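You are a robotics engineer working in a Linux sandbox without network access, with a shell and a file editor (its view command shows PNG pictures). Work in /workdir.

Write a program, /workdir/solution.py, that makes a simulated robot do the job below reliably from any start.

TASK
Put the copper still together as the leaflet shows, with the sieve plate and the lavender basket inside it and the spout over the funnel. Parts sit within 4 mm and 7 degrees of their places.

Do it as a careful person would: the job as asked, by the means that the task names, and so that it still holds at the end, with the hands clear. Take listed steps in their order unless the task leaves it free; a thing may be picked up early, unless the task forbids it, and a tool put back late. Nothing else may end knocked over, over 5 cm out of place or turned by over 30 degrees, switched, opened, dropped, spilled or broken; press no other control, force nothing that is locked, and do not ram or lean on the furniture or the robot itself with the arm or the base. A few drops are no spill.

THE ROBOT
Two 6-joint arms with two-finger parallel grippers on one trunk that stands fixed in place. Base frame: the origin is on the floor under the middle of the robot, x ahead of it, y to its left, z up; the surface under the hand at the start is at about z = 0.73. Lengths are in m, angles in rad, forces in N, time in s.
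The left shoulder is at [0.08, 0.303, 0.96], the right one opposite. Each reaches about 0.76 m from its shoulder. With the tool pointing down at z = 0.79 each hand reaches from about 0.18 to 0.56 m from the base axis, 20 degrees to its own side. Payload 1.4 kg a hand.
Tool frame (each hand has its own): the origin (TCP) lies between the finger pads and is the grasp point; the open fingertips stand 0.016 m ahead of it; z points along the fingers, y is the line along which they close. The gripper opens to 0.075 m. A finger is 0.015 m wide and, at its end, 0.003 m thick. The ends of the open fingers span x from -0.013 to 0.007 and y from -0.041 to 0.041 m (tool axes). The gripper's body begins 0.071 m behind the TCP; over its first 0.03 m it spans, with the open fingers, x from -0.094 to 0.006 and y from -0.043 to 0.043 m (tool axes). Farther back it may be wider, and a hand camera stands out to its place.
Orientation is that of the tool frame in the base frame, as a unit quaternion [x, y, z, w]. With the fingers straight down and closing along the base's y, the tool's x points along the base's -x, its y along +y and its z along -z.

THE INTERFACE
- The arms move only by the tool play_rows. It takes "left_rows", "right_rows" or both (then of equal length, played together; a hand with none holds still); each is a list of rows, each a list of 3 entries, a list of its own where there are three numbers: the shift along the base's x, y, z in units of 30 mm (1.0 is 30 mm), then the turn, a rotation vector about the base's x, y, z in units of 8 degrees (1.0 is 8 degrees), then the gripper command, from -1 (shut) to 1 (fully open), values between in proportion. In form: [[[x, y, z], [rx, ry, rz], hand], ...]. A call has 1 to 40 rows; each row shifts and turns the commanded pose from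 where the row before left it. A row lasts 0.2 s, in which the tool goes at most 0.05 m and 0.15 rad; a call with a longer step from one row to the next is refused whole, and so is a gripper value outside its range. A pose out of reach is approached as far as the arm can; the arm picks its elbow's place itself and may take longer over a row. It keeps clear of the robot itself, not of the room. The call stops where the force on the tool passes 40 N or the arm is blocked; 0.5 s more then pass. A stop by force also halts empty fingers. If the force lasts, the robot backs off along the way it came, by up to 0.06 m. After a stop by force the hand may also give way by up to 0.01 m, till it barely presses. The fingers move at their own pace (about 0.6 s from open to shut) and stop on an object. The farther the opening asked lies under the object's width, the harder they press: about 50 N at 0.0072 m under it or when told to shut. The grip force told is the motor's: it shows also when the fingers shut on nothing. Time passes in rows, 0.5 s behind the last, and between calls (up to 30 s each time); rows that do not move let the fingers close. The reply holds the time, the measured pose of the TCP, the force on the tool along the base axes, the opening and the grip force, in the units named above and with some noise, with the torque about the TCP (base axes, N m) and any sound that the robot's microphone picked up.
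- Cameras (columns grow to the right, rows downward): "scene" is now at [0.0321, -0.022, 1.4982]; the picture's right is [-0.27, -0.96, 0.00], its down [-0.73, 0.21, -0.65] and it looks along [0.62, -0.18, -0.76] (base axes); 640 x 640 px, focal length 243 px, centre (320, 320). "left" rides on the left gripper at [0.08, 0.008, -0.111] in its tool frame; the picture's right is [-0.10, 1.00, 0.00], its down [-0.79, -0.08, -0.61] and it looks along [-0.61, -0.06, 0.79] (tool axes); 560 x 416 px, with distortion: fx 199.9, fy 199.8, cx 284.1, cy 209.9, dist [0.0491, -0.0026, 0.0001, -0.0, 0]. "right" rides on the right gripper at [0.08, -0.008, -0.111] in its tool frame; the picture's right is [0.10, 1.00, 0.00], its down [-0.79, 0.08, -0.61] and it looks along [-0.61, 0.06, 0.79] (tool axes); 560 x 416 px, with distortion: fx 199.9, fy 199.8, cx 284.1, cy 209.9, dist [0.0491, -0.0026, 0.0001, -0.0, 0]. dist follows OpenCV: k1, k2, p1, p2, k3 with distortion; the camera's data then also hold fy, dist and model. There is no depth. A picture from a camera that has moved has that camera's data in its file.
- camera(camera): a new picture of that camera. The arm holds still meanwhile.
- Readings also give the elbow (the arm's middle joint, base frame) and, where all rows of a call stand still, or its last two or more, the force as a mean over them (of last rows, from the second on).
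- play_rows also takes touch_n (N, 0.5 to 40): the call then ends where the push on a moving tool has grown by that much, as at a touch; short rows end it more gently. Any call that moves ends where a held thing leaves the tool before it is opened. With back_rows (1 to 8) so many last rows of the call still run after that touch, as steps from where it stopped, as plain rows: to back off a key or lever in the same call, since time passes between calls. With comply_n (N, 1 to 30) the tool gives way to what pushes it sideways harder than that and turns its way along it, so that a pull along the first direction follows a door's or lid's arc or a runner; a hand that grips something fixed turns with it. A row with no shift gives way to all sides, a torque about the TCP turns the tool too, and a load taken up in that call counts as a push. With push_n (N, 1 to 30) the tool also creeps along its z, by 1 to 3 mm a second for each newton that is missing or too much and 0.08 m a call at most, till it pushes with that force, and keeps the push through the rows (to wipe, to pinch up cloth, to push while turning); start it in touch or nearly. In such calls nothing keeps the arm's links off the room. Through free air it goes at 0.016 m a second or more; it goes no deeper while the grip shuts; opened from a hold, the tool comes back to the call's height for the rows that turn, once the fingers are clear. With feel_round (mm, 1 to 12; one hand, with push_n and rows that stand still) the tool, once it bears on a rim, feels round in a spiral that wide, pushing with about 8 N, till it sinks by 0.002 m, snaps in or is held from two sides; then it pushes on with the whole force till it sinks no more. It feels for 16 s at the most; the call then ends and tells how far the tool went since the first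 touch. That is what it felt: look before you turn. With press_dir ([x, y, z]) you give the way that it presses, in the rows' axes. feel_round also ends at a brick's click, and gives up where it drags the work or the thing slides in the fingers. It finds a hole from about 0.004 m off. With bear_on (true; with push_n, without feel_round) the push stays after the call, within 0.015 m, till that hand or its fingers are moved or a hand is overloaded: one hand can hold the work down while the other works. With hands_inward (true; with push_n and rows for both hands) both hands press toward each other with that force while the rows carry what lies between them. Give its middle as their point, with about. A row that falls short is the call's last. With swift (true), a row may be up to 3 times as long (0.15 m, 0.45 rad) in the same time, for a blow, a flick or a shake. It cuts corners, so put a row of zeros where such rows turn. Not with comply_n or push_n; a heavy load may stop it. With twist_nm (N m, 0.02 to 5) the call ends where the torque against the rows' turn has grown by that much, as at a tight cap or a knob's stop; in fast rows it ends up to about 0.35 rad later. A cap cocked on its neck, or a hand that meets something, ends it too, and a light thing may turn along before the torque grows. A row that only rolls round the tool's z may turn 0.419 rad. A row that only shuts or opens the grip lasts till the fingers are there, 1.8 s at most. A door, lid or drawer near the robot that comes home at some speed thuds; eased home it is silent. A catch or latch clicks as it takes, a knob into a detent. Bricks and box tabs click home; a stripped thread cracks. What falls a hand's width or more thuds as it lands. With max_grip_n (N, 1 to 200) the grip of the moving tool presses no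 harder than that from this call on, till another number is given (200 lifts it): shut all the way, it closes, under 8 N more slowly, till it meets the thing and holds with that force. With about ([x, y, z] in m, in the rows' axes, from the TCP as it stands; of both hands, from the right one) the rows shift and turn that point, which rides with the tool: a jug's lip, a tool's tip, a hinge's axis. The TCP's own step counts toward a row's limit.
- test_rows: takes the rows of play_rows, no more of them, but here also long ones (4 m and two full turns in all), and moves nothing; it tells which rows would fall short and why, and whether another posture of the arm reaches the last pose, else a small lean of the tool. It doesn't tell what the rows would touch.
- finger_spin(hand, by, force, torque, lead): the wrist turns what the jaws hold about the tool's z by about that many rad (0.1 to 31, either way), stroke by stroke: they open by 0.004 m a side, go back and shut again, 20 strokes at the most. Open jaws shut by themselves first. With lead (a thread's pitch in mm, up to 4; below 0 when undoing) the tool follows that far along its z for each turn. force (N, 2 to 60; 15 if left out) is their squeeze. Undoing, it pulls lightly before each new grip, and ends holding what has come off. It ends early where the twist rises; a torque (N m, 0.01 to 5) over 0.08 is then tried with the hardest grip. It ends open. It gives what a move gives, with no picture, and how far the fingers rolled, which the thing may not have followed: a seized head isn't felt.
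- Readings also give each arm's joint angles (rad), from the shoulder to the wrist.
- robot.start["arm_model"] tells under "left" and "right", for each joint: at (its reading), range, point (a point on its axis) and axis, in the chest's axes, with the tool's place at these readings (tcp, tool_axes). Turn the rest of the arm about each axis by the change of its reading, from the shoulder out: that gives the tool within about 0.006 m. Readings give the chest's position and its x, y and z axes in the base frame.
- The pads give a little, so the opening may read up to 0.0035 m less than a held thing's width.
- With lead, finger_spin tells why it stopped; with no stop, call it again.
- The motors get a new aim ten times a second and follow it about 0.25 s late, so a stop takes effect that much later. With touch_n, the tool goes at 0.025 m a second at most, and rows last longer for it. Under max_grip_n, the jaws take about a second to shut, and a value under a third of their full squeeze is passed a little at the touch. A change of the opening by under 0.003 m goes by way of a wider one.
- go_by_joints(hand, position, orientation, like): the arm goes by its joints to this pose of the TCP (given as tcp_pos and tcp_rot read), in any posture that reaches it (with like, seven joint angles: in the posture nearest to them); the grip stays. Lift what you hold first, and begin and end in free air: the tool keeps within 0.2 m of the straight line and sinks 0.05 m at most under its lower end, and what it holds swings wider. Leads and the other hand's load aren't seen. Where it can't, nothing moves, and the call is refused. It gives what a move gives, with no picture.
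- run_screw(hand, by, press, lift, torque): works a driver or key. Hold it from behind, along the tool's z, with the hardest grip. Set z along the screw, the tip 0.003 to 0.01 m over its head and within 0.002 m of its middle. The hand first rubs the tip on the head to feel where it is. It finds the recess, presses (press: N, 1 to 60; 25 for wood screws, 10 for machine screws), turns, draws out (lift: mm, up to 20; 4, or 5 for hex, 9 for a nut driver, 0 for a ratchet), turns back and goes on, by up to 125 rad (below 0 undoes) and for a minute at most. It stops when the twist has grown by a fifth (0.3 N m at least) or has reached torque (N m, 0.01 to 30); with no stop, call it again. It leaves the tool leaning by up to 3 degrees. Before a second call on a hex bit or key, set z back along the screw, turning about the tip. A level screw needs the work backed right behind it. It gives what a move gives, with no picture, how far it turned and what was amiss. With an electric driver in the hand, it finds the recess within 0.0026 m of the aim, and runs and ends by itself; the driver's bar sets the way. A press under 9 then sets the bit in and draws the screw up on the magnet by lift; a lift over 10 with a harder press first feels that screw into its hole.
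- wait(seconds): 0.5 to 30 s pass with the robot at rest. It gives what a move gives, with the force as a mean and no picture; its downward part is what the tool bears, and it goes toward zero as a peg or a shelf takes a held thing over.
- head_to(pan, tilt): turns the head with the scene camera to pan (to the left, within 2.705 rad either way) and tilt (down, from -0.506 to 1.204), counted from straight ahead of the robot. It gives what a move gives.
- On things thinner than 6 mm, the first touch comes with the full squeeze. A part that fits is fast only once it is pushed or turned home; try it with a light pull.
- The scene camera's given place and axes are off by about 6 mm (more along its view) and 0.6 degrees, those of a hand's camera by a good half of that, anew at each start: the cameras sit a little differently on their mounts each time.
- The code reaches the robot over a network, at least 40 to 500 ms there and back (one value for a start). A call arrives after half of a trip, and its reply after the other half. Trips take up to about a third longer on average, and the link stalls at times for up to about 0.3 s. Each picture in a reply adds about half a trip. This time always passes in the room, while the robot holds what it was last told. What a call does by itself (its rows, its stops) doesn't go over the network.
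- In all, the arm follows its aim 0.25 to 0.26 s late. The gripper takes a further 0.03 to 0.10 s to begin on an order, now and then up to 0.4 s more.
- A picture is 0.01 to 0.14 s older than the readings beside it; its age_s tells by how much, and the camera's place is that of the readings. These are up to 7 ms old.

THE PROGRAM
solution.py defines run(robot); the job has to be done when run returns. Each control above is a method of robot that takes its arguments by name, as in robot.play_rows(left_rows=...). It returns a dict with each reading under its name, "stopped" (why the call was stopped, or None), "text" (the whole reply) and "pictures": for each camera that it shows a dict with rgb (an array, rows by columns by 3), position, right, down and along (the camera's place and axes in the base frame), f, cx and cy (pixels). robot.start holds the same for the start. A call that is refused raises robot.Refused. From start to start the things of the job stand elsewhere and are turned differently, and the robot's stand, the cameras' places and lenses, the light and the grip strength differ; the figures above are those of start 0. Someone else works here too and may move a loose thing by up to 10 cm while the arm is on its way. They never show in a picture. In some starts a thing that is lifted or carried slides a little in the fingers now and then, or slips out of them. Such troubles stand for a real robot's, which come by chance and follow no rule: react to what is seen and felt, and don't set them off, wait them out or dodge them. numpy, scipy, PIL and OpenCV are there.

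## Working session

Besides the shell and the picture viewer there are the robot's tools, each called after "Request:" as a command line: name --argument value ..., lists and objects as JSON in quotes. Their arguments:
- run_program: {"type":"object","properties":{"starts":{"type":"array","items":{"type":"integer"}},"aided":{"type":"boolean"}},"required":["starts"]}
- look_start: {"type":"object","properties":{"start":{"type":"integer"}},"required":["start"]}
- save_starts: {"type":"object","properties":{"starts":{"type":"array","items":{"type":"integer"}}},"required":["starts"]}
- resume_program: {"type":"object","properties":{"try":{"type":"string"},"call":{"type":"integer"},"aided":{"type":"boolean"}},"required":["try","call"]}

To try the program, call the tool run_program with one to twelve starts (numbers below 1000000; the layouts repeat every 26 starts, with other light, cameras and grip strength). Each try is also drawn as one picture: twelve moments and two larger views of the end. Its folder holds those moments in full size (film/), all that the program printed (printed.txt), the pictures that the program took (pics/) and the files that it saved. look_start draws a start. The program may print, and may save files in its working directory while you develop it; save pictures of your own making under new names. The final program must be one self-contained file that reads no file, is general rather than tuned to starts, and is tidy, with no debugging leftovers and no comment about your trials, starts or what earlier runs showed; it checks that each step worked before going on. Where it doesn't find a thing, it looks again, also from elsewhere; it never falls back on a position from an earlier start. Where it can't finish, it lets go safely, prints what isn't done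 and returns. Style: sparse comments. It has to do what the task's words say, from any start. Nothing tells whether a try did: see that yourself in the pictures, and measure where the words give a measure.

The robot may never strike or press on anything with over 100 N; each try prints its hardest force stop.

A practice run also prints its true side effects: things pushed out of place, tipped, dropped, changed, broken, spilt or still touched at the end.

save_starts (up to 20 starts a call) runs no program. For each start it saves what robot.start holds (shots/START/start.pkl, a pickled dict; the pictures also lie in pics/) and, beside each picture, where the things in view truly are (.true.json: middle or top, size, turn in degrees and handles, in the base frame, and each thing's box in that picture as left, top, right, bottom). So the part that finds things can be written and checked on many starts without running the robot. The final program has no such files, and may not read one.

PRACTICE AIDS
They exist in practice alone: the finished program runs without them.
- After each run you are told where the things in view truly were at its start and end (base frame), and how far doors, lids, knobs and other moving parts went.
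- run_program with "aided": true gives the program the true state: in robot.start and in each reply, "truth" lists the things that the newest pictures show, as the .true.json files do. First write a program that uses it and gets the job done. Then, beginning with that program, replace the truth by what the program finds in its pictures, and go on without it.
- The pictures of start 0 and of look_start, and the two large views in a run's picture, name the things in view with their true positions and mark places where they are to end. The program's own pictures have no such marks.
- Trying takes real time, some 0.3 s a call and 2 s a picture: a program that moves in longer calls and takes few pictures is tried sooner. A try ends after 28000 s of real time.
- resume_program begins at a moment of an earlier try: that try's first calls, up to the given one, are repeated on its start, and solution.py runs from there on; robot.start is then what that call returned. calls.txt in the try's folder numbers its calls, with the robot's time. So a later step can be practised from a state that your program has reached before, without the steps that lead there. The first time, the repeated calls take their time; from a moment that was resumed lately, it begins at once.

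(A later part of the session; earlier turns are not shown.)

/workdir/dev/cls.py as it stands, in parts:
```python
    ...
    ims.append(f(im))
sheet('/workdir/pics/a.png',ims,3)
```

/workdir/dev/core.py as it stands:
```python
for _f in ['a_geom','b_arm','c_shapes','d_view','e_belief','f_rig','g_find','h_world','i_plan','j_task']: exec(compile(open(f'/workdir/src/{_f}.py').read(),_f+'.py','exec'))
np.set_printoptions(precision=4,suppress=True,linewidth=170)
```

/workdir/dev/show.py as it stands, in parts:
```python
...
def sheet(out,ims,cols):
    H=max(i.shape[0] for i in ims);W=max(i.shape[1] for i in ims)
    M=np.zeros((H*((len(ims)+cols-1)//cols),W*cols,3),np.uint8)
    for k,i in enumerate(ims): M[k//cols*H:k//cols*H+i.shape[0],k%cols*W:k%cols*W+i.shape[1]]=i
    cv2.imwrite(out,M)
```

Request:
run_program --starts '[2,4]' --aided true

```text
start 2: the program ran to its end; ended at 350 s after 190 calls; force stops 0; side effects: st coil is still touched; picture: runs/014_start2/film.png
truly, at the start (base frame, m): still base middle [0.462, -0.161, 0.741], turned -89.0 degrees; spirit burner middle [0.355, 0.092, 0.758], turned -150.0 degrees; stove ring middle [0.352, 0.264, 0.754], turned 59.0 degrees; copper boiler middle [0.539, 0.29, 0.765], turned 81.0 degrees; sieve plate middle [0.298, 0.036, 0.755], turned 27.0 degrees; copper column middle [0.602, -0.031, 0.756], turned 115.0 degrees; lavender basket middle [0.36, -0.175, 0.749], turned 139.0 degrees; onion helmet middle [0.489, 0.062, 0.766], turned -95.0 degrees; square pillar middle [0.33, -0.39, 0.773], turned -90.0 degrees; blue receiving flask middle [0.323, -0.273, 0.754], turned 104.0 degrees; porcelain funnel middle [0.595, -0.512, 0.745], turned 21.0 degrees; cooling bucket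 middle [0.404, -0.506, 0.781], turned 93.0 degrees; cooling coil middle [0.592, -0.334, 0.775], turned -87.0 degrees; swan neck middle [0.547, -0.46, 0.782], turned -90.0 degrees; thermometer middle [0.29, -0.352, 0.745], turned -3.0 degrees; boiler board middle [0.401, 0.122, 0.736], turned -95.0 degrees
truly, at the end (base frame, m): still base middle [0.462, -0.161, 0.741], turned -89.0 degrees; spirit burner middle [0.462, -0.076, 0.762], turned 15.0 degrees; stove ring middle [0.461, -0.075, 0.77], turned -1.0 degrees; copper boiler middle [0.46, -0.075, 0.826], turned 34.0 degrees; sieve plate middle [0.298, 0.036, 0.755], turned 27.0 degrees; copper column middle [0.602, -0.031, 0.756], turned 115.0 degrees; lavender basket middle [0.36, -0.175, 0.749], turned 139.0 degrees; onion helmet middle [0.489, 0.062, 0.766], turned -95.0 degrees; square pillar middle [0.492, -0.196, 0.755], turned -89.0 degrees; blue receiving flask middle [0.464, -0.258, 0.764], turned 119.0 degrees; porcelain funnel middle [0.463, -0.257, 0.791], turned 43.0 degrees; cooling bucket middle [0.435, -0.127, 0.792], turned 42.0 degrees; cooling coil middle [0.593, -0.334, 0.775], turned -91.0 degrees; swan neck middle [0.547, -0.46, 0.782], turned -90.0 degrees; thermometer middle [0.29, -0.352, 0.745], turned -3.0 degrees; still leaflet middle [0.769, -0.311, 0.863], turned -83.0 degrees
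Traceback (most recent call last):
  File "/workdir/dev/spy.py", line 44, in go
    try: d.build()
         ~~~~~~~^^
  File "j_task.py", line 213, in build
  File "j_task.py", line 203, in carry
  File "j_task.py", line 139, in pick
core.Setback: the coil is not properly in the fingers

calls 190 real 401 cpu 70 mem 415

start 4: the program ran to its end; ended at 651 s after 334 calls; force stops 0; side effects: none; picture: runs/014_start4/film.png
truly, at the start (base frame, m): still base middle [0.474, -0.093, 0.741], turned -26.0 degrees; spirit burner middle [0.346, 0.217, 0.758], turned 6.0 degrees; stove ring middle [0.516, 0.304, 0.754], turned 50.0 degrees; copper boiler middle [0.621, 0.29, 0.768], turned 36.0 degrees; sieve plate middle [0.352, 0.307, 0.743], turned -147.0 degrees; copper column middle [0.48, 0.108, 0.764], turned -90.0 degrees; lavender basket middle [0.465, 0.196, 0.761], turned 75.0 degrees; onion helmet middle [0.577, 0.108, 0.766], turned -90.0 degrees; square pillar middle [0.381, -0.338, 0.773], turned -92.0 degrees; blue receiving flask middle [0.356, -0.56, 0.754], turned -163.0 degrees; porcelain funnel middle [0.581, -0.258, 0.745], turned -158.0 degrees; cooling bucket middle [0.455, -0.472, 0.781], turned -126.0 degrees; cooling coil middle [0.445, -0.263, 0.769], turned 0.0 degrees; swan neck middle [0.595, -0.417, 0.782], turned -92.0 degrees; thermometer middle [0.334, -0.245, 0.745], turned -117.0 degrees; cooler board middle [0.483, -0.413, 0.766], turned -92.0 degrees
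truly, at the end (base frame, m): still base middle [0.474, -0.093, 0.741], turned -26.0 degrees; spirit burner middle [0.398, -0.057, 0.762], turned -124.0 degrees; stove ring middle [0.397, -0.057, 0.77], turned 11.0 degrees; copper boiler middle [0.397, -0.058, 0.823], turned -17.0 degrees; copper column middle [0.397, -0.059, 0.876], turned -107.0 degrees; onion helmet middle [0.398, -0.059, 0.922], turned -108.0 degrees; square pillar middle [0.503, -0.107, 0.774], turned -26.0 degrees; blue receiving flask middle [0.562, -0.135, 0.764], turned -98.0 degrees; porcelain funnel middle [0.563, -0.134, 0.791], turned -168.0 degrees; cooling bucket middle [0.51, -0.11, 0.841], turned -26.0 degrees; cooling coil middle [0.435, -0.264, 0.769], turned 0.0 degrees; swan neck middle [0.442, -0.076, 0.909], turned -20.0 degrees; thermometer middle [0.398, -0.065, 0.976], turned -99.0 degrees; cooler board middle [0.483, -0.413, 0.766], turned -92.0 degrees; boiler board middle [0.484, 0.16, 0.736], turned -90.0 degrees
calls 334 real 707 cpu 89 mem 389
```

```bash
cd /workdir/runs; cut -c1-220 014_start4/notes.txt
```

```text
 31 flask    plan right c3.5 lean 20 20
 33 flask    vantage   F[-0.  1.  1.] w52.0 sup flas 0.67/45
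 35 flask    hover     F[-0. -0.  1.] w52.0 sup flas 0.75/83
 38 flask    at grasp  err [-1.3 -0.1 -1.2  0.3  0.3  0.3]
 39 flask    shut 32.9 of 34.0
 41 flask    lifted    F[-1.  1. -1.] w32.9 sup flas 0.78/81
 43 flask    over      F[-2. -1. -0.] w32.9 sup flas 0.79/81 base 0.77/151 | true [ 89. -46.  61.] t1  bel-true [ 0.6  1.8 -0.3] t0.7
 46 flask    near      err [ 0.4  0.2  0.2 -0.2  0.  -0. ] F[ 0. -0.  0.] w32.9 sup flas 0.80/82 base 0.78/142 | true [ 88. -43.  34.] t1  bel-true [ 0.1  1.7 -0.1] t0.2
 47 flask    mouth     err [-1.4 -0.3 -1.3 -0.2 -0.   0.1] F[ 0. -0. -0.] w32.9
 49 flask    down      err [ 0.2  0.7 -0.5 -0.4  1.2 -0.1] F[-2.  0. -1.] w32.9 sup flas 0.77/53 base 0.72/146 | true [ 88. -42.  23.] t1  bel-true [-0.1  1.2  0.1] t1.3
 52 flask    left      F[ 0. -0. -0.] w46.0 sup flas 0.71/64 base 0.76/161 | true [ 88. -42.  23.] t0  bel-true [-0.7  1.   1. ] t0.0
 52 pillar   plan right c3.7 lean 20 20
 54 pillar   vantage   F[-1.  0. -0.] w40.0 sup pill 0.75/79 base 0.71/250 LOW right:1 0.23/85
 56 pillar   hover     F[ 0. -0.  0.] w36.3 sup pill 0.71/91 base 0.71/221
 59 pillar   at grasp  err [-0.8  0.  -1.   0.2 -0.1  0.2]
 60 pillar   shut 17.7 of 18.0
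 62 pillar   lifted    F[ 0.  0. -2.] w17.7 sup pill 0.76/111 base 0.70/224
 64 pillar   over      F[-0. -1.  0.] w17.7 sup pill 0.80/109 base 0.69/372 | true [ 32. -21.  75.] t1  bel-true [ 0.8  2.4 -1.4] t0.8
 67 pillar   near      err [ 0.8  2.6  0.9 -0.1  0.   0.3] F[ 0. -0. -0.] w17.7 sup pill 0.80/109 base 0.72/361 | true [ 31. -15.  51.] t0  bel-true [ 1.4  2.6 -1.2] t0.1
 68 pillar   mouth     err [-2.3  1.3 -0.6 -0.   0.1  0.3] F[0. 0. 1.] w17.7
 70 pillar   down      err [ 1.4  2.2 -0.3  0.3 -0.3 -0. ] F[-0.  0.  0.] w17.7 sup pill 0.76/79 base 0.71/339 | true [ 32. -16.  36.] t1  bel-true [ 1.2  3.4 -2.4] t0.4
 73 pillar   left      F[-0.  0. -1.] w30.6 sup pill 0.75/93 base 0.70/356 | true [ 32. -16.  32.] t0  bel-true [ 0.9  2.6 -1.7] t0.0 LOW boiler 0.22/48
 73 burner   plan left c7.4 lean 0 0
 76 burner   vantage   F[-1.  1.  1.] w48.1 sup burn 0.69/76 base 0.78/182
 78 burner   hover     F[-1.  1.  1.] w48.1 sup burn 0.70/93 base 0.79/179
 81 burner   at grasp  err [ 0.8 -0.1  0.3  0.2 -0.  -0.2]
 82 burner   shut 29.0 of 30.0
 84 burner   lifted    F[ 0. -1. -1.] w29.0 sup burn 0.61/93 base 0.78/163
 86 burner   over      F[0. 0. 0.] w29.0 sup burn 0.54/93 base 0.72/228 | true [-75.  35.  55.] t1  bel-true [-0.2  0.2  1.5] t1.2
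 89 burner   near      err [-0.4  0.1 -0.6 -0.2  0.  -0.3] F[-0.  2. -0.] w29.0 sup burn 0.61/93 base 0.76/202 | true [-77.  37.  31.] t1  bel-true [-0.3 -0.5  0.7] t0.2
 90 burner   mouth     err [ 0.   0.4 -1.6  0.2  0.1 -0. ] F[-0.  1. -0.] w29.0
 92 burner   down      err [-0.6 -0.6  0.  -0.4  1.3  0.1] F[-0.  1.  1.] w29.0 sup burn 0.57/77 base 0.74/192 | true [-76.  36.  21.] t1  bel-true [-1.5 -0.3  0.3] t1.3
 95 burner   left      F[ 0. -0.  0.] w42.1 sup burn 0.64/78 base 0.71/240 | true [-76.  36.  21.] t0  bel-true [-1.2 -0.4 -0.3] t0.0
 95 funnel   plan right c5.3 lean 30 30
 98 funnel   vantage   F[-1. -0. -1.] w51.5 sup funn 0.76/82 flas 0.75/43
100 funnel   hover     F[-4. -1.  0.] w51.5 sup funn 0.75/120 flas 0.73/52
103 funnel   at grasp  err [-2.  -0.9 -2.7 -0.1  0.4  0.1]
104 funnel   shut 33.4 of 34.0
106 funnel   lifted    F[-0.  0. -1.] w33.4 sup funn 0.63/115 flas 0.74/51
108 funnel   over      F[-1. -0.  0.] w33.4 sup funn 0.65/115 flas 0.73/65 | true [ 3. -2. 73.] t1  bel-true [ 0.3  0.4 -0.6] t0.9
111 funnel   near      err [ 1.5  1.8 -1.1  0.  -0.  -0.2] F[0. 0. 0.] w33.4 sup funn 0.60/115 flas 0.72/61 | true [ 1.  2. 43.] t0  bel-true [ 0.6 -0.3 -0.6] t0.0
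112 funnel   mouth     err [-2.9  0.4 -2.7 -0.1  0.3 -0.1] F[ 0.  0. -0.] w33.4
114 funnel   down      err [-0.8  0.9  2.8 -0.2  0.5 -0.2] F[ 0. -0.  0.] w33.4 sup funn 0.62/101 flas 0.67/58 | true [ 1.  2. 30.] t0  bel-true [-1.9 -1.2  0.8] t0.5
117 funnel   left      F[-0.  0.  0.] w46.2 sup funn 0.73/116 flas 0.64/47 | true [ 1.  1. 27.] t0  bel-true [-1.1 -0.1  0.7] t0.0
117 stove    plan left c3.3 lean 20 20
120 stove    vantage   F[-0. -1. -0.] w75.0 sup stov 0.67/123 base 0.80/42
122 stove    hover     F[-1.  0.  0.] w75.0 sup stov 0.65/179
125 stove    at grasp  err [-2.  -0.  -1.1 -0.1  0.5 -0.3]
126 stove    shut 56.4 of 58.0
128 stove    lifted    F[-3.  0. -1.] w56.4 sup stov 0.64/217 base 0.68/8
130 stove    over      F[-1.  2. -1.] w56.4 sup stov 0.62/219 base 0.76/158 | true [-70.  42.  90.] t1  bel-true [-1.1 -0.   1. ] t0.8
133 stove    near      err [-1.1 -1.  -0.   0.2  0.2 -0.2] F[-1.  1. -0.] w56.4 sup stov 0.60/217 base 0.78/132 | true [-77.  36.  40.] t0  bel-true [-0.9 -0.5  0.3] t0.3
134 stove    mouth     err [ 0.3 -1.8  0.3 -0.1 -0.3 -0. ] F[ 0. -1. -1.] w56.4
136 stove    down      err [-0.8 -0.7  0.8 -0.1 -0.1  0.1] F[-1.  0. -0.] w56.4 sup stov 0.60/217 base 0.78/141 | true [-77.  36.  29.] t0  bel-true [-0.6 -0.4  1. ] t0.2
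139 stove    left      F[ 0. -1. -1.] w69.5 sup stov 0.65/182 base 0.73/199 | true [-77.  36.  29.] t0  bel-true [ 0.4 -0.8 -0.4] t0.0
139 bucket   plan right c2.9 lean 20 20
142 bucket   vantage   F[0. 0. 0.] w74.3 sup buck 0.69/216
144 bucket   hover     F[-0.  0.  0.] w74.3 sup buck 0.57/260
147 bucket   at grasp  err [-0.3 -0.9 -0.2  0.1 -0.  -0.3]
148 bucket   shut 56.1 of 56.6
150 bucket   lifted    F[ 1.  0. -2.] w56.1 sup buck 0.65/283
152 bucket   over      F[-0. -1. -2.] w56.1 sup buck 0.61/286 pill 0.78/52 | true [ 19. -10. 100.] t1  bel-true [ 0.7 -0.6  0.5] t1.3
155 bucket   near      err [ 1.4  1.   1.7  0.  -0.2  0.3] F[ 0.  0. -1.] w56.1 sup buck 0.61/286 pill 0.72/34 | true [18. -6. 80.] t0  bel-true [ 0.4 -0.7  0.8] t0.2
156 bucket   mouth     err [-1.3 -0.2 -2.2 -0.1 -0.  -0. ] F[-0.  0. -2.] w56.1
158 bucket   down      err [ 0.9  0.8  2.6  0.4 -0.5  0.1] F[ 1. -0. -1.] w56.1 sup buck 0.61/286 pill 0.73/26 | true [17. -7. 68.] t0  bel-true [0.9 0.2 0.7] t0.6
161 bucket   left      F[-0.  1. -0.] w69.0 sup buck 0.67/278 pill 0.74/10 | true [17. -8. 64.] t0  bel-true [-0.6 -1.2  2.4] t0.1
161 boiler   plan left c6.2 lean 30 30
164 boiler   vantage   F[-3.  0.  0.] w60.7 sup boil 0.62/198
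166 boiler   hover     F[-0. -1.  0.] w60.7 sup boil 0.69/263
169 boiler   at grasp  err [-0.   1.  -0.6 -0.2 -0.   0.2]
170 boiler   shut 42.1 of 42.0
172 boiler   lifted    F[ 0.  0. -3.] w42.1 sup boil 0.67/280
174 boiler   over      F[ 0. -0. -0.] w42.1 sup boil 0.64/280 stov 0.63/111 | true [ 5.  4. 85.] t1  bel-true [-0.5  0.6  1.3] t0.6
177 boiler   near      err [-0.5 -0.1 -0.7  0.1  0.2 -0.1] F[ 0. -0. -1.] w42.1 sup boil 0.61/278 stov 0.59/83 | true [ 0. -1. 62.] t0  bel-true [-0.6  1.   1.4] t0.2
178 boiler   mouth     err [-0.2 -0.3  0.2  0.1  0.1 -0.2] F[ 1. -1. -1.] w42.1
180 boiler   down      err [-0.6 -0.2 -1.2 -0.4  0.1  0.1] F[-0. -1.  0.] w42.1 sup boil 0.62/278 stov 0.57/39 | true [ 0. -1. 53.] t0  bel-true [-0.6  0.6  1.3] t0.4
183 boiler   left      F[-0.  0. -0.] w55.2 sup boil 0.64/277 stov 0.56/24 | true [ 0. -1. 53.] t0  bel-true [-0.6  0.5  1.2] t0.0
183 coil     plan right c4.1 lean 30 30
186 coil     vantage   F[-1.  0.  0.] w36.1 sup coil 0.62/102 buck 0.64/182
188 coil     hover     F[-1.  0.  0.] w36.1 sup coil 0.63/134 buck 0.64/205
191 coil     at grasp  err [ 0.6 -0.1  1.2 -0.  -0.   0.1]
192 coil     shut 18.2 of 18.0
194 coil     lifted    F[-1.  1. -1.] w0.0 sup coil 0.27/139 buck 0.67/204
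196 coil     over      F[-1. -1.  0.] w0.0 sup coil 0.05/138 buck 0.58/175 | true [ -88. -147.  -68.] t0  bel-true [ 70.7 152.7 165.5] t0.4
199 coil     near      err [ 1.6  1.8 -0.9 -0.1 -0.2  0.1] F[-0.  0. -0.] w0.0 sup coil 0.07/138 buck 0.56/182 | true [ -88. -147.  -68.] t0  bel-true [ 73.1 156.7 146. ] t0.2
200 coil     mouth     err [-0.9  0.9 -1.3 -0.2  0.   0.2] F[ 1. -0.  0.] w0.0
202 coil     down      err [ 0.9  2.  -0.5 -0.1 -0.1 -0.2] F[-0. -1.  0.] w0.0 sup coil 0.03/51 buck 0.57/244 | true [ -88. -147.  -68.] t0  bel-true [ 72.3 157.   84. ] t0.1
205 coil     left      F[ 1. -0. -1.] w13.1 sup coil 0.10/89 buck 0.61/236 | true [ -88. -147.  -68.] t0  bel-true [ 71.5 154.6  83.8] t0.0
205 sieve    plan left c7.8 lean 30 30
208 sieve    vantage   F[2. 1. 0.] w34.3 sup siev 0.73/66 boil 0.60/92
210 sieve    hover     F[1. 1. 0.] w30.8 sup siev 0.76/86 boil 0.58/83
213 sieve    at grasp  err [0.6 0.5 0.5 0.1 0.  0.2]
214 sieve    shut 10.8 of 12.0
216 sieve    lifted    F[ 0.  0. -1.] w10.8 sup siev 0.68/90 boil 0.61/78
218 sieve    over      F[-1.  2. -0.] w10.8 sup siev 0.61/92 boil 0.62/238 | true [-1.  2. 72.] t1  bel-true [ 1.5 -1.2 -0.1] t0.4 LOW coil 0.10/33
221 sieve    near      err [-0.6 -0.5  0.4 -0.3  0.1 -0.1] F[-0.  1. -0.] w10.8 sup siev 0.59/92 boil 0.60/246 | true [-2.  0. 54.] t1  bel-true [ 1.4 -0.6 -0.1] t0.3
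222 sieve    mouth     err [-0.4  0.7  0.1 -0.  -0.  -0. ] F[0. 1. 0.] w10.8
224 sieve    down      err [ 0.6 -0.9 -1.5  0.1 -0.2  0. ] F[ 1. -1.  0.] w10.8 sup siev 0.46/33 boil 0.60/268 | true [-1.  0. 33.] t1  bel-true [ 1.7 -0.8  0. ] t0.3
227 sieve    left      F[-0. -0.  0.] w23.7 sup siev 0.48/46 boil 0.63/257 | true [-1.  0. 32.] t0  bel-true [ 1.2 -0.9  0.2] t0.0
227 column   plan left c3.7 lean 20 20
229 column   vantage   F[-1.  0.  0.] w59.8 sup colu 0.66/169 boil 0.64/181
231 column   hover     F[-1.  2.  1.] w59.8 sup colu 0.70/208 boil 0.69/131
234 column   at grasp  err [-0.9  0.2  0.   0.1  0.3  0. ]
235 column   shut 42.1 of 42.0
237 column   lifted    F[-0. -1. -1.] w42.1 sup colu 0.62/216 boil 0.70/114
239 column   over      F[-1.  0. -1.] w42.1 sup colu 0.64/222 boil 0.58/193 | true [  3.  -1. 102.] t1  bel-true [ 0.2 -0.3  0.1] t0.7
242 column   near      err [-1.1 -0.6 -2.1  0.1 -0.  -0.1] F[ 2. -1.  0.] w42.1 sup colu 0.60/222 boil 0.56/191 | true [-2. -1. 74.] t0  bel-true [0.9 0.4 0. ] t0.1
243 column   mouth     err [-1.1 -0.3 -0.6  0.1 -0.1 -0.2] F[1. 0. 0.] w42.1
245 column   down      err [-0.5 -0.9  1.6 -0.2 -0.3 -0.1] F[ 0. -0. -1.] w42.1 sup colu 0.62/206 boil 0.63/191 | true [-1. -1. 55.] t1  bel-true [ 0.7  0.  -0.4] t0.4
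248 column   left      F[-0.  1. -1.] w55.2 sup colu 0.69/188 boil 0.58/162 | true [-1. -1. 53.] t0  bel-true [ 0.7  0.1 -0.4] t0.0 LOW coil 0.11/39
248 basket   plan left c7.6 lean 30 30
250 basket   vantage   F[ 1. -2. -0.] w29.7 sup bask 0.64/95 colu 0.59/46 LOW coil 0.08/31
252 basket   hover     F[-0. -0.  0.] w29.7 sup bask 0.76/113
255 basket   at grasp  err [-0.3 -0.1  0.2 -0.1  0.2  0.1]
256 basket   shut 11.0 of 12.0
258 basket   lifted    F[-1. -0. -1.] w11.0 sup bask 0.69/127
260 basket   over      F[ 0.  1. -0.] w11.0 sup bask 0.74/123 colu 0.65/177 | true [ 1.  3. 73.] t1  bel-true [-0.5 -0.   0.3] t1.0 LOW coil 0.16/49
263 basket   near      err [-0.6 -1.5 -0.5  0.  -0.1  0. ] F[ 0.  0. -0.] w11.0 sup bask 0.78/127 colu 0.64/162 | true [ 0. -2. 49.] t1  bel-true [-0.5  0.6  0.8] t0.1 LOW coil 0.11/48
264 basket   mouth     err [-1.  -0.9 -0.5  0.2 -0.  -0.1] F[ 0. -0.  0.] w11.0
266 basket   down      err [-0.3 -0.7  0.6  0.9  0.6  0.1] F[-1. -0.  0.] w11.0 sup bask 0.46/41 colu 0.63/180 | true [-1. -1. 18.] t1  bel-true [0.5 0.6 0.5] t1.1 LOW coil 0.08/47
269 basket   left      F[-0.  0. -0.] w23.9 sup bask 0.60/61 colu 0.68/193 | true [ 0. -1. 17.] t0  bel-true [-0.3  0.4  0.8] t0.0 LOW coil 0.11/48
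269 helmet   plan left c7.0 lean 30 30
271 helmet   vantage   F[ 2. -1.  0.] w36.1 sup helm 0.68/101
273 helmet   hover     F[ 1. -0.  0.] w36.1 sup helm 0.65/126
276 helmet   at grasp  err [-0.9  1.2 -1.8  0.2  0.1 -0.1]
277 helmet   shut 16.8 of 18.0
279 helmet   lifted    F[ 0.  0. -1.] w16.8 sup helm 0.65/135
281 helmet   over      F[-1. -0. -1.] w16.8 sup helm 0.59/142 colu 0.64/164 | true [ 2.  2. 90.] t1  bel-true [0.1 0.4 1.4] t0.5
284 helmet   near      err [-0.5 -0.7  1.5 -0.2 -0.3  0. ] F[ 1. -1. -1.] w16.8 sup helm 0.60/145 colu 0.63/149 | true [-1. -2. 70.] t0  bel-true [0.7 1.1 1.2] t0.4 LOW coil 0.24/30
285 helmet   mouth     err [-0.9 -0.3  0.9 -0.  -0.2 -0.1] F[ 1.  2. -1.] w16.8
287 helmet   down      err [-1.  -0.6  1.  -0.1 -0.8 -0. ] F[ 1. -1.  2.] w16.8 sup helm 0.60/129 colu 0.56/90 | true [-1. -2. 46.] t0  bel-true [0.5 1.3 0.9] t0.9 LOW coil 0.13/46
290 helmet   left      F[-0.  2. -0.] w29.7 sup helm 0.65/130 colu 0.55/65 | true [-1. -2. 46.] t0  bel-true [0.6 1.5 0.9] t0.0 LOW coil 0.10/47
290 swan     plan right c6.0 lean 40 40
293 swan     vantage   F[-2. -1.  0.] w36.1 sup swan 0.72/141
295 swan     hover     F[-1. -1.  0.] w36.1 sup swan 0.72/158
298 swan     at grasp  err [-0.6 -0.6 -0.2 -0.   0.3  0.3]
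299 swan     shut 17.5 of 18.0
301 swan     lifted    F[-0.  0. -1.] w17.5 sup swan 0.60/160
303 swan     over      F[ 0.  0. -0.] w17.5 sup swan 0.56/169 coil 0.04/51 | true [ 15. 175. 197.] t3  bel-true [ -70.  -155.4  -83.5] t3.2 LOW coil 0.04/51
306 swan     near      err [ 0.6  0.6  4.   0.3 -0.2  0.3] F[-0. -0. -1.] w17.5 sup swan 0.57/169 coil 0.10/52 | true [ 16. 180. 182.] t1  bel-true [ -70.6 -155.2  -84.3] t0.3 LOW coil 0.10/52
307 swan     mouth     err [-0.7 -1.1  0.4 -0.1 -0.5  0. ] F[-0.  0.  0.] w17.5
309 swan     down      err [ 3.3  2.3  2.4 -0.1 -0.4  0. ] F[-0.  0.  2.] w17.5 sup swan 0.61/144 coil 0.11/45 | true [ 19. 182. 162.] t1  bel-true [ -70.8 -156.1  -83.6] t0.4 LOW coil 0.11/45
312 swan     left      F[ 0.  0. -1.] w30.6 sup swan 0.10/171 coil 0.05/45 | true [  6. 187. 141.] t26  bel-true [ -56.8 -163.   -61.4] t0.0 LOW coil 0.05/45, bucket 0.04/148
312 thermometer plan right c5.6 lean 20 20
314 thermometer vantage   F[ 0.  0. -0.] w44.4 sup ther 0.71/68 LOW bucket 0.11/50
316 thermometer hover     F[-0.  0.  0.] w44.4 sup ther 0.72/94
319 thermometer at grasp  err [ 0.1  0.4  0.  -0.1 -0.1 -0.1]
320 thermometer shut 24.6 of 26.0
322 thermometer lifted    F[-0.  0. -0.] w24.6 sup ther 0.61/85
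324 thermometer over      F[-2. -0. -2.] w24.6 sup ther 0.64/84 swan 0.17/161 | true [-42.  13. 115.] t1  bel-true [-11.7  10.8 -26.5] t0.7 LOW swan 0.17/161, coil 0.07/45, bucket 0.12/129
327 thermometer near      err [ 1.2  1.  -1.1 -0.3  0.3  0.1] F[0. 0. 0.] w24.6 sup ther 0.61/84 swan 0.15/165 | true [-41.  16.  92.] t2  bel-true [-12.3  10.1 -27. ] t0.5 LOW swan 0.15/165, coil 0.11/53, bucket 0.14/13
328 thermometer mouth     err [-1.  -0.1  0.   0.1 -0.2 -0.1] F[1. 0. 1.] w24.6
330 thermometer down      err [-0.5  0.8 -1.4 -0.2  0.5 -0.2] F[1. 0. 0.] w24.6 sup ther 0.63/75 swan 0.16/153 | true [-43.  15.  77.] t1  bel-true [-12.1  10.9 -28.4] t0.5 LOW swan 0.16/153, coil 0.12/50, bucket 0.15/13
333 thermometer left      F[-1. -1. -1.] w37.5 sup ther 0.16/91 swan 0.12/133 | true [-44.  11.  67.] t16  bel-true [ -8.7  13.  -17.1] t0.0 LOW swan 0.12/133, coil 0.10/48, bucket 0.14/132
```

View /workdir/runs/014_start4/film.png

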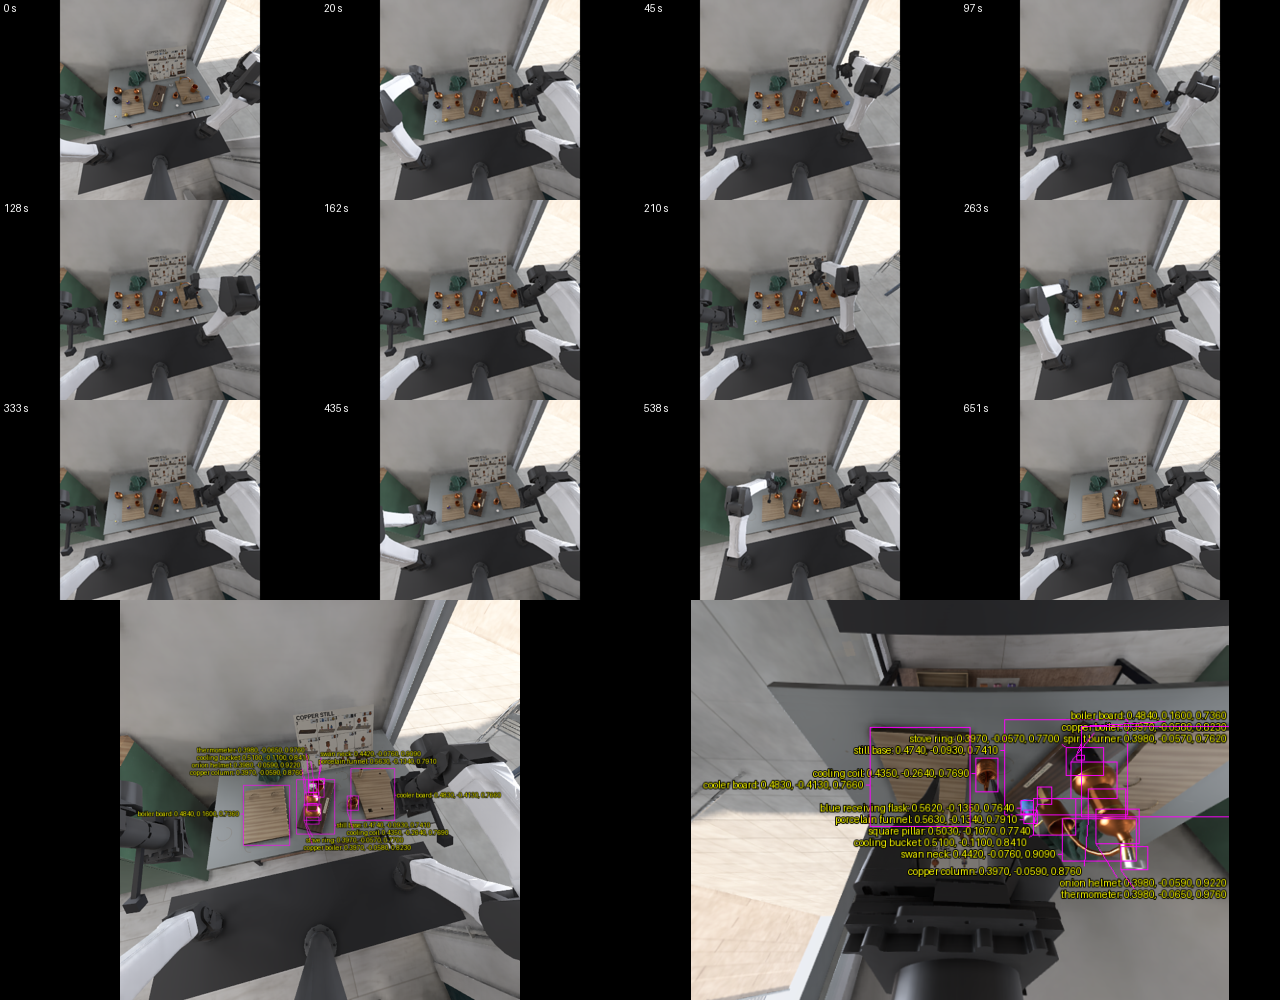

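```bash
cd /workdir/runs; grep -E "pillar|coil  |boiler  |bucket  " 014_start2/notes.txt | cut -c1-200; cat 014_start2/calls.txt | sed -n '60,74p' | cut -c1-200; ls 014_start2 | grep pillar; cd ../dev; cat > m.py <<'E'
import sys,cv2,glob
from show import *
fs=[f for a in sys.argv[3:] for f in sorted(glob.glob('/workdir/runs/'+a))];c=int(sys.argv[1]);r=int(sys.argv[2])
ims=[]
for f in fs:
    im=cv2.imread(f);h,w=im.shape[:2];im=im[max(h//2-int(r*.8),0):h//2+int(r*1.2),max(w//2-r,0):w//2+r].copy() if r else im
    cv2.putText(im,f.split('/')[-1][:-4],(3,15),0,.5,(0,255,255),1);ims.append(im)
sheet('/workdir/pics/a.png',ims,c)
E
python m.py 3 230 '014_start2/v*pillar_[lond]*' '014_start4/v19[4]*'
```

```text
 52 pillar   plan right c3.1 lean 10 10
 54 pillar   vantage   F[2. 0. 0.] w36.7 sup pill 0.70/55 base 0.76/199
 56 pillar   hover     F[ 0. -0.  0.] w36.7 sup pill 0.72/62 base 0.79/253
 59 pillar   at grasp  err [-0.8 -0.4  0.1  0.4  0.1 -0.4]
 60 pillar   shut 17.5 of 18.0
 62 pillar   lifted    F[ 0. -0. -2.] w17.5 sup pill 0.79/92 base 0.79/264
 64 pillar   over      F[-3. -1. -1.] w17.5 sup pill 0.79/66 base 0.77/349 | true [ -4. -38.  79.] t2  bel-true [ 4.5  0.4 -5.2] t0.2
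 67 pillar   near      err [ 0.1  1.  -0.3 -0.1  0.1 -0. ] F[-1.  0. -0.] w17.5 sup pill 0.79/66 base 0.77/343 | true [ -4. -35.  54.] t2  bel-true [ 4.3  0.9 -5.2] t0.2
 68 pillar   mouth     err [-0.6  1.   1.6 -0.   0.1 -0. ] F[ 0. -0. -1.] w17.5
 70 pillar   down      err [ 2.3  1.2  4.6  0.1 -1.3  0.4] F[ 1. -0.  4.] w17.5 sup pill 0.81/55 base 0.76/342 | true [ -3. -34.  44.] t1  bel-true [ 6.4  0.3 -5.2] t1.3
 73 pillar   left      F[-0.  0. -0.] w30.4 sup pill 0.51/70 base 0.77/341 | true [ 30. -35.  14.] t90  bel-true [-28.2  -0.6  27. ] t0.0
 85 burner   over      F[ 2.  0. -1.] w28.7 sup burn 0.64/94 base 0.69/254 | true [-4. 89. 56.] t3  bel-true [0.  0.  0.3] t2.0 LOW pillar 0.25/67
 94 burner   left      F[-0.  0.  0.] w41.6 sup burn 0.73/83 base 0.70/270 | true [ 0. 85. 21.] t0  bel-true [-0.1 -0.7 -0.4] t0.0 LOW pillar 0.17/45
106 funnel   over      F[ 0. -0. -0.] w33.3 sup funn 0.69/111 flas 0.74/59 | true [-2. -1. 69.] t2  bel-true [ 1.1 -0.1 -0.2] t1.2 LOW pillar 0.16/115
109 funnel   near      err [-0.5  0.8  1.1  0.2  0.   0. ] F[1. 0. 0.] w33.3 sup funn 0.68/111 flas 0.74/58 | true [-1.  1. 45.] t1  bel-true [ 0.5 -0.1  0.1] t0.2 LOW pillar 0.15/127
112 funnel   down      err [ 1.2  0.6 -1.3  0.1  0.6  0.1] F[0. 0. 1.] w33.3 sup funn 0.68/92 flas 0.70/54 | true [ 1.  0. 27.] t1  bel-true [-0.   0.6 -0.4] t0.6 LOW pillar 0.12/136
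115 funnel   left      F[-1. -0. -1.] w46.5 sup funn 0.75/109 flas 0.64/42 | true [ 1.  0. 27.] t0  bel-true [-0.5  0.3  0.4] t0.0 LOW pillar 0.14/116
128 stove    over      F[-1.  1. -2.] w57.0 sup stov 0.60/200 base 0.60/232 | true [ 3. 86. 87.] t1  bel-true [ 0.5  0.2 -0.4] t0.9 LOW cooler board 0.29/81, pillar 0.13/79
134 stove    down      err [ 3.7 -3.9  5.4  0.7  1.2  0.2] F[-0. -0.  0.] w57.0 sup stov 0.62/197 base 0.50/192 | true [ 2. 82. 34.] t1  bel-true [ 0.5 -0.6  0.2] t1.4 LOW pillar 0.13/34
137 stove    left      F[-0. -0. -1.] w70.3 sup stov 0.59/175 base 0.55/201 | true [ 0. 85. 29.] t0  bel-true [0.4 0.3 0.2] t0.0 LOW cooler board 0.29/71, pillar 0.14/44
137 bucket   plan right c3.0 lean 10 10
140 bucket   vantage   F[0. 0. 0.] w74.5 sup buck 0.69/228
142 bucket   hover     F[-1.  1.  1.] w74.5 sup buck 0.67/267
145 bucket   at grasp  err [-1.2  1.1 -1.  -0.2  0.6  0.2]
146 bucket   shut 57.4 of 56.6
148 bucket   lifted    F[ 0.  0. -2.] w57.4 sup buck 0.62/300
150 bucket   over      F[-0. -0. -1.] w57.4 sup buck 0.64/301 pill 0.18/29 | true [-25. -23. 130.] t3  bel-true [ 30.6  -1.8 -27.6] t0.7
153 bucket   near      err [ 0.7  1.6  1.2 -0.1 -0.1  0.1] F[ 1. -0. -2.] w57.4 sup buck 0.62/301 pill 0.23/23 | true [-29. -16. 108.] t2  bel-true [ 30.9  -0.9 -27.7] t0.1
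154 bucket   mouth     err [-1.3  1.   0.3 -0.  -0.1  0.2] F[ 1.  0. -2.] w57.4
156 bucket   down      err [ 1.1  1.5  2.7  0.3 -0.9 -0.2] F[-1.  0. -1.] w57.4 sup buck 0.65/300 pill 0.25/20 | true [-28. -15.  96.] t1  bel-true [ 30.6  -1.9 -27.3] t1.0
159 bucket   left      F[ 0.  0. -1.] w70.3 sup buck 0.12/271 pill 0.36/6 | true [-57.  69.  37.] t90  bel-true [ 55.8 -87.   33.8] t0.0
159 boiler   plan left c5.9 lean 30 30
162 boiler   vantage   F[-0.  0.  0.] w60.9 sup boil 0.61/200
164 boiler   hover     F[ 3. -0.  0.] w60.9 sup boil 0.63/257
167 boiler   at grasp  err [-1.4 -0.7 -1.4  0.   0.3  0.1]
168 boiler   shut 41.6 of 42.0
170 boiler   lifted    F[-0.  1. -1.] w41.6 sup boil 0.66/264
172 boiler   over      F[ 0. -0. -1.] w41.6 sup boil 0.64/265 stov 0.55/115 | true [ 7.  3. 87.] t1  bel-true [-1.7  1.   0.4] t0.7 LOW pillar 0.13/49, bucket 0.13/126
175 boiler   near      err [-0.8  0.3  1.7  0.2  0.2  0.1] F[-0.  0. -2.] w41.6 sup boil 0.63/266 stov 0.54/87 | true [ 0. -1. 65.] t0  bel-true [-0.9  1.4  0.7] t0.3 LOW pillar 0.16/53, bucket 0.12/9
176 boiler   mouth     err [ 1.2 -1.7 -0.4 -0.   0.  -0. ] F[ 0. -1. -1.] w41.6
178 boiler   down      err [ 3.  -3.2  3.6 -1.  -0.8  0. ] F[1. 0. 0.] w41.6 sup boil 0.62/266 stov 0.38/98 | true [ 3. -3. 57.] t1  bel-true [ 0.5 -0.8  2.2] t1.3 LOW cooler board 0.29/81, pillar 0.1
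181 boiler   left      F[ 0. -1. -1.] w54.6 sup boil 0.24/274 stov 0.29/77 | true [-1.  0. 56.] t7  bel-true [ 2.5 -2.3  4.4] t0.1 LOW stove 0.29/77, pillar 0.12/52, bucket 0.10/108
181 coil     plan right c4.7 lean 26 50
184 coil     vantage   F[0. 0. 0.] w37.1 sup coil 0.45/107 buck 0.12/146 LOW pillar 0.03/37, bucket 0.12/146
186 coil     hover     F[ 4. -0.  0.] w35.3 sup coil 0.39/150 buck 0.15/40 LOW pillar 0.04/40, funnel 0.29/50, bucket 0.15/40
189 coil     at grasp  err [ 2.   0.8  3.8 -0.2 -0.6  0.1]
190 coil     shut 0.0 of 18.0
60 120.5 s play_rows
61 122.6 s play_rows
62 122.6 s camera
63 126.4 s play_rows
64 126.4 s camera
65 128.5 s play_rows
66 129.8 s play_rows
67 129.9 s camera
68 131.6 s play_rows
69 133.5 s play_rows
70 133.6 s camera
71 135.9 s play_rows
72 138.0 s play_rows
73 138.0 s camera
74 145.8 s play_rows
v054_pillar_vantage.jpg
v056_pillar_hover.jpg
v062_pillar_lifted.jpg
v064_pillar_over.jpg
v067_pillar_near.jpg
v070_pillar_down.jpg
v073_pillar_left.jpg
```

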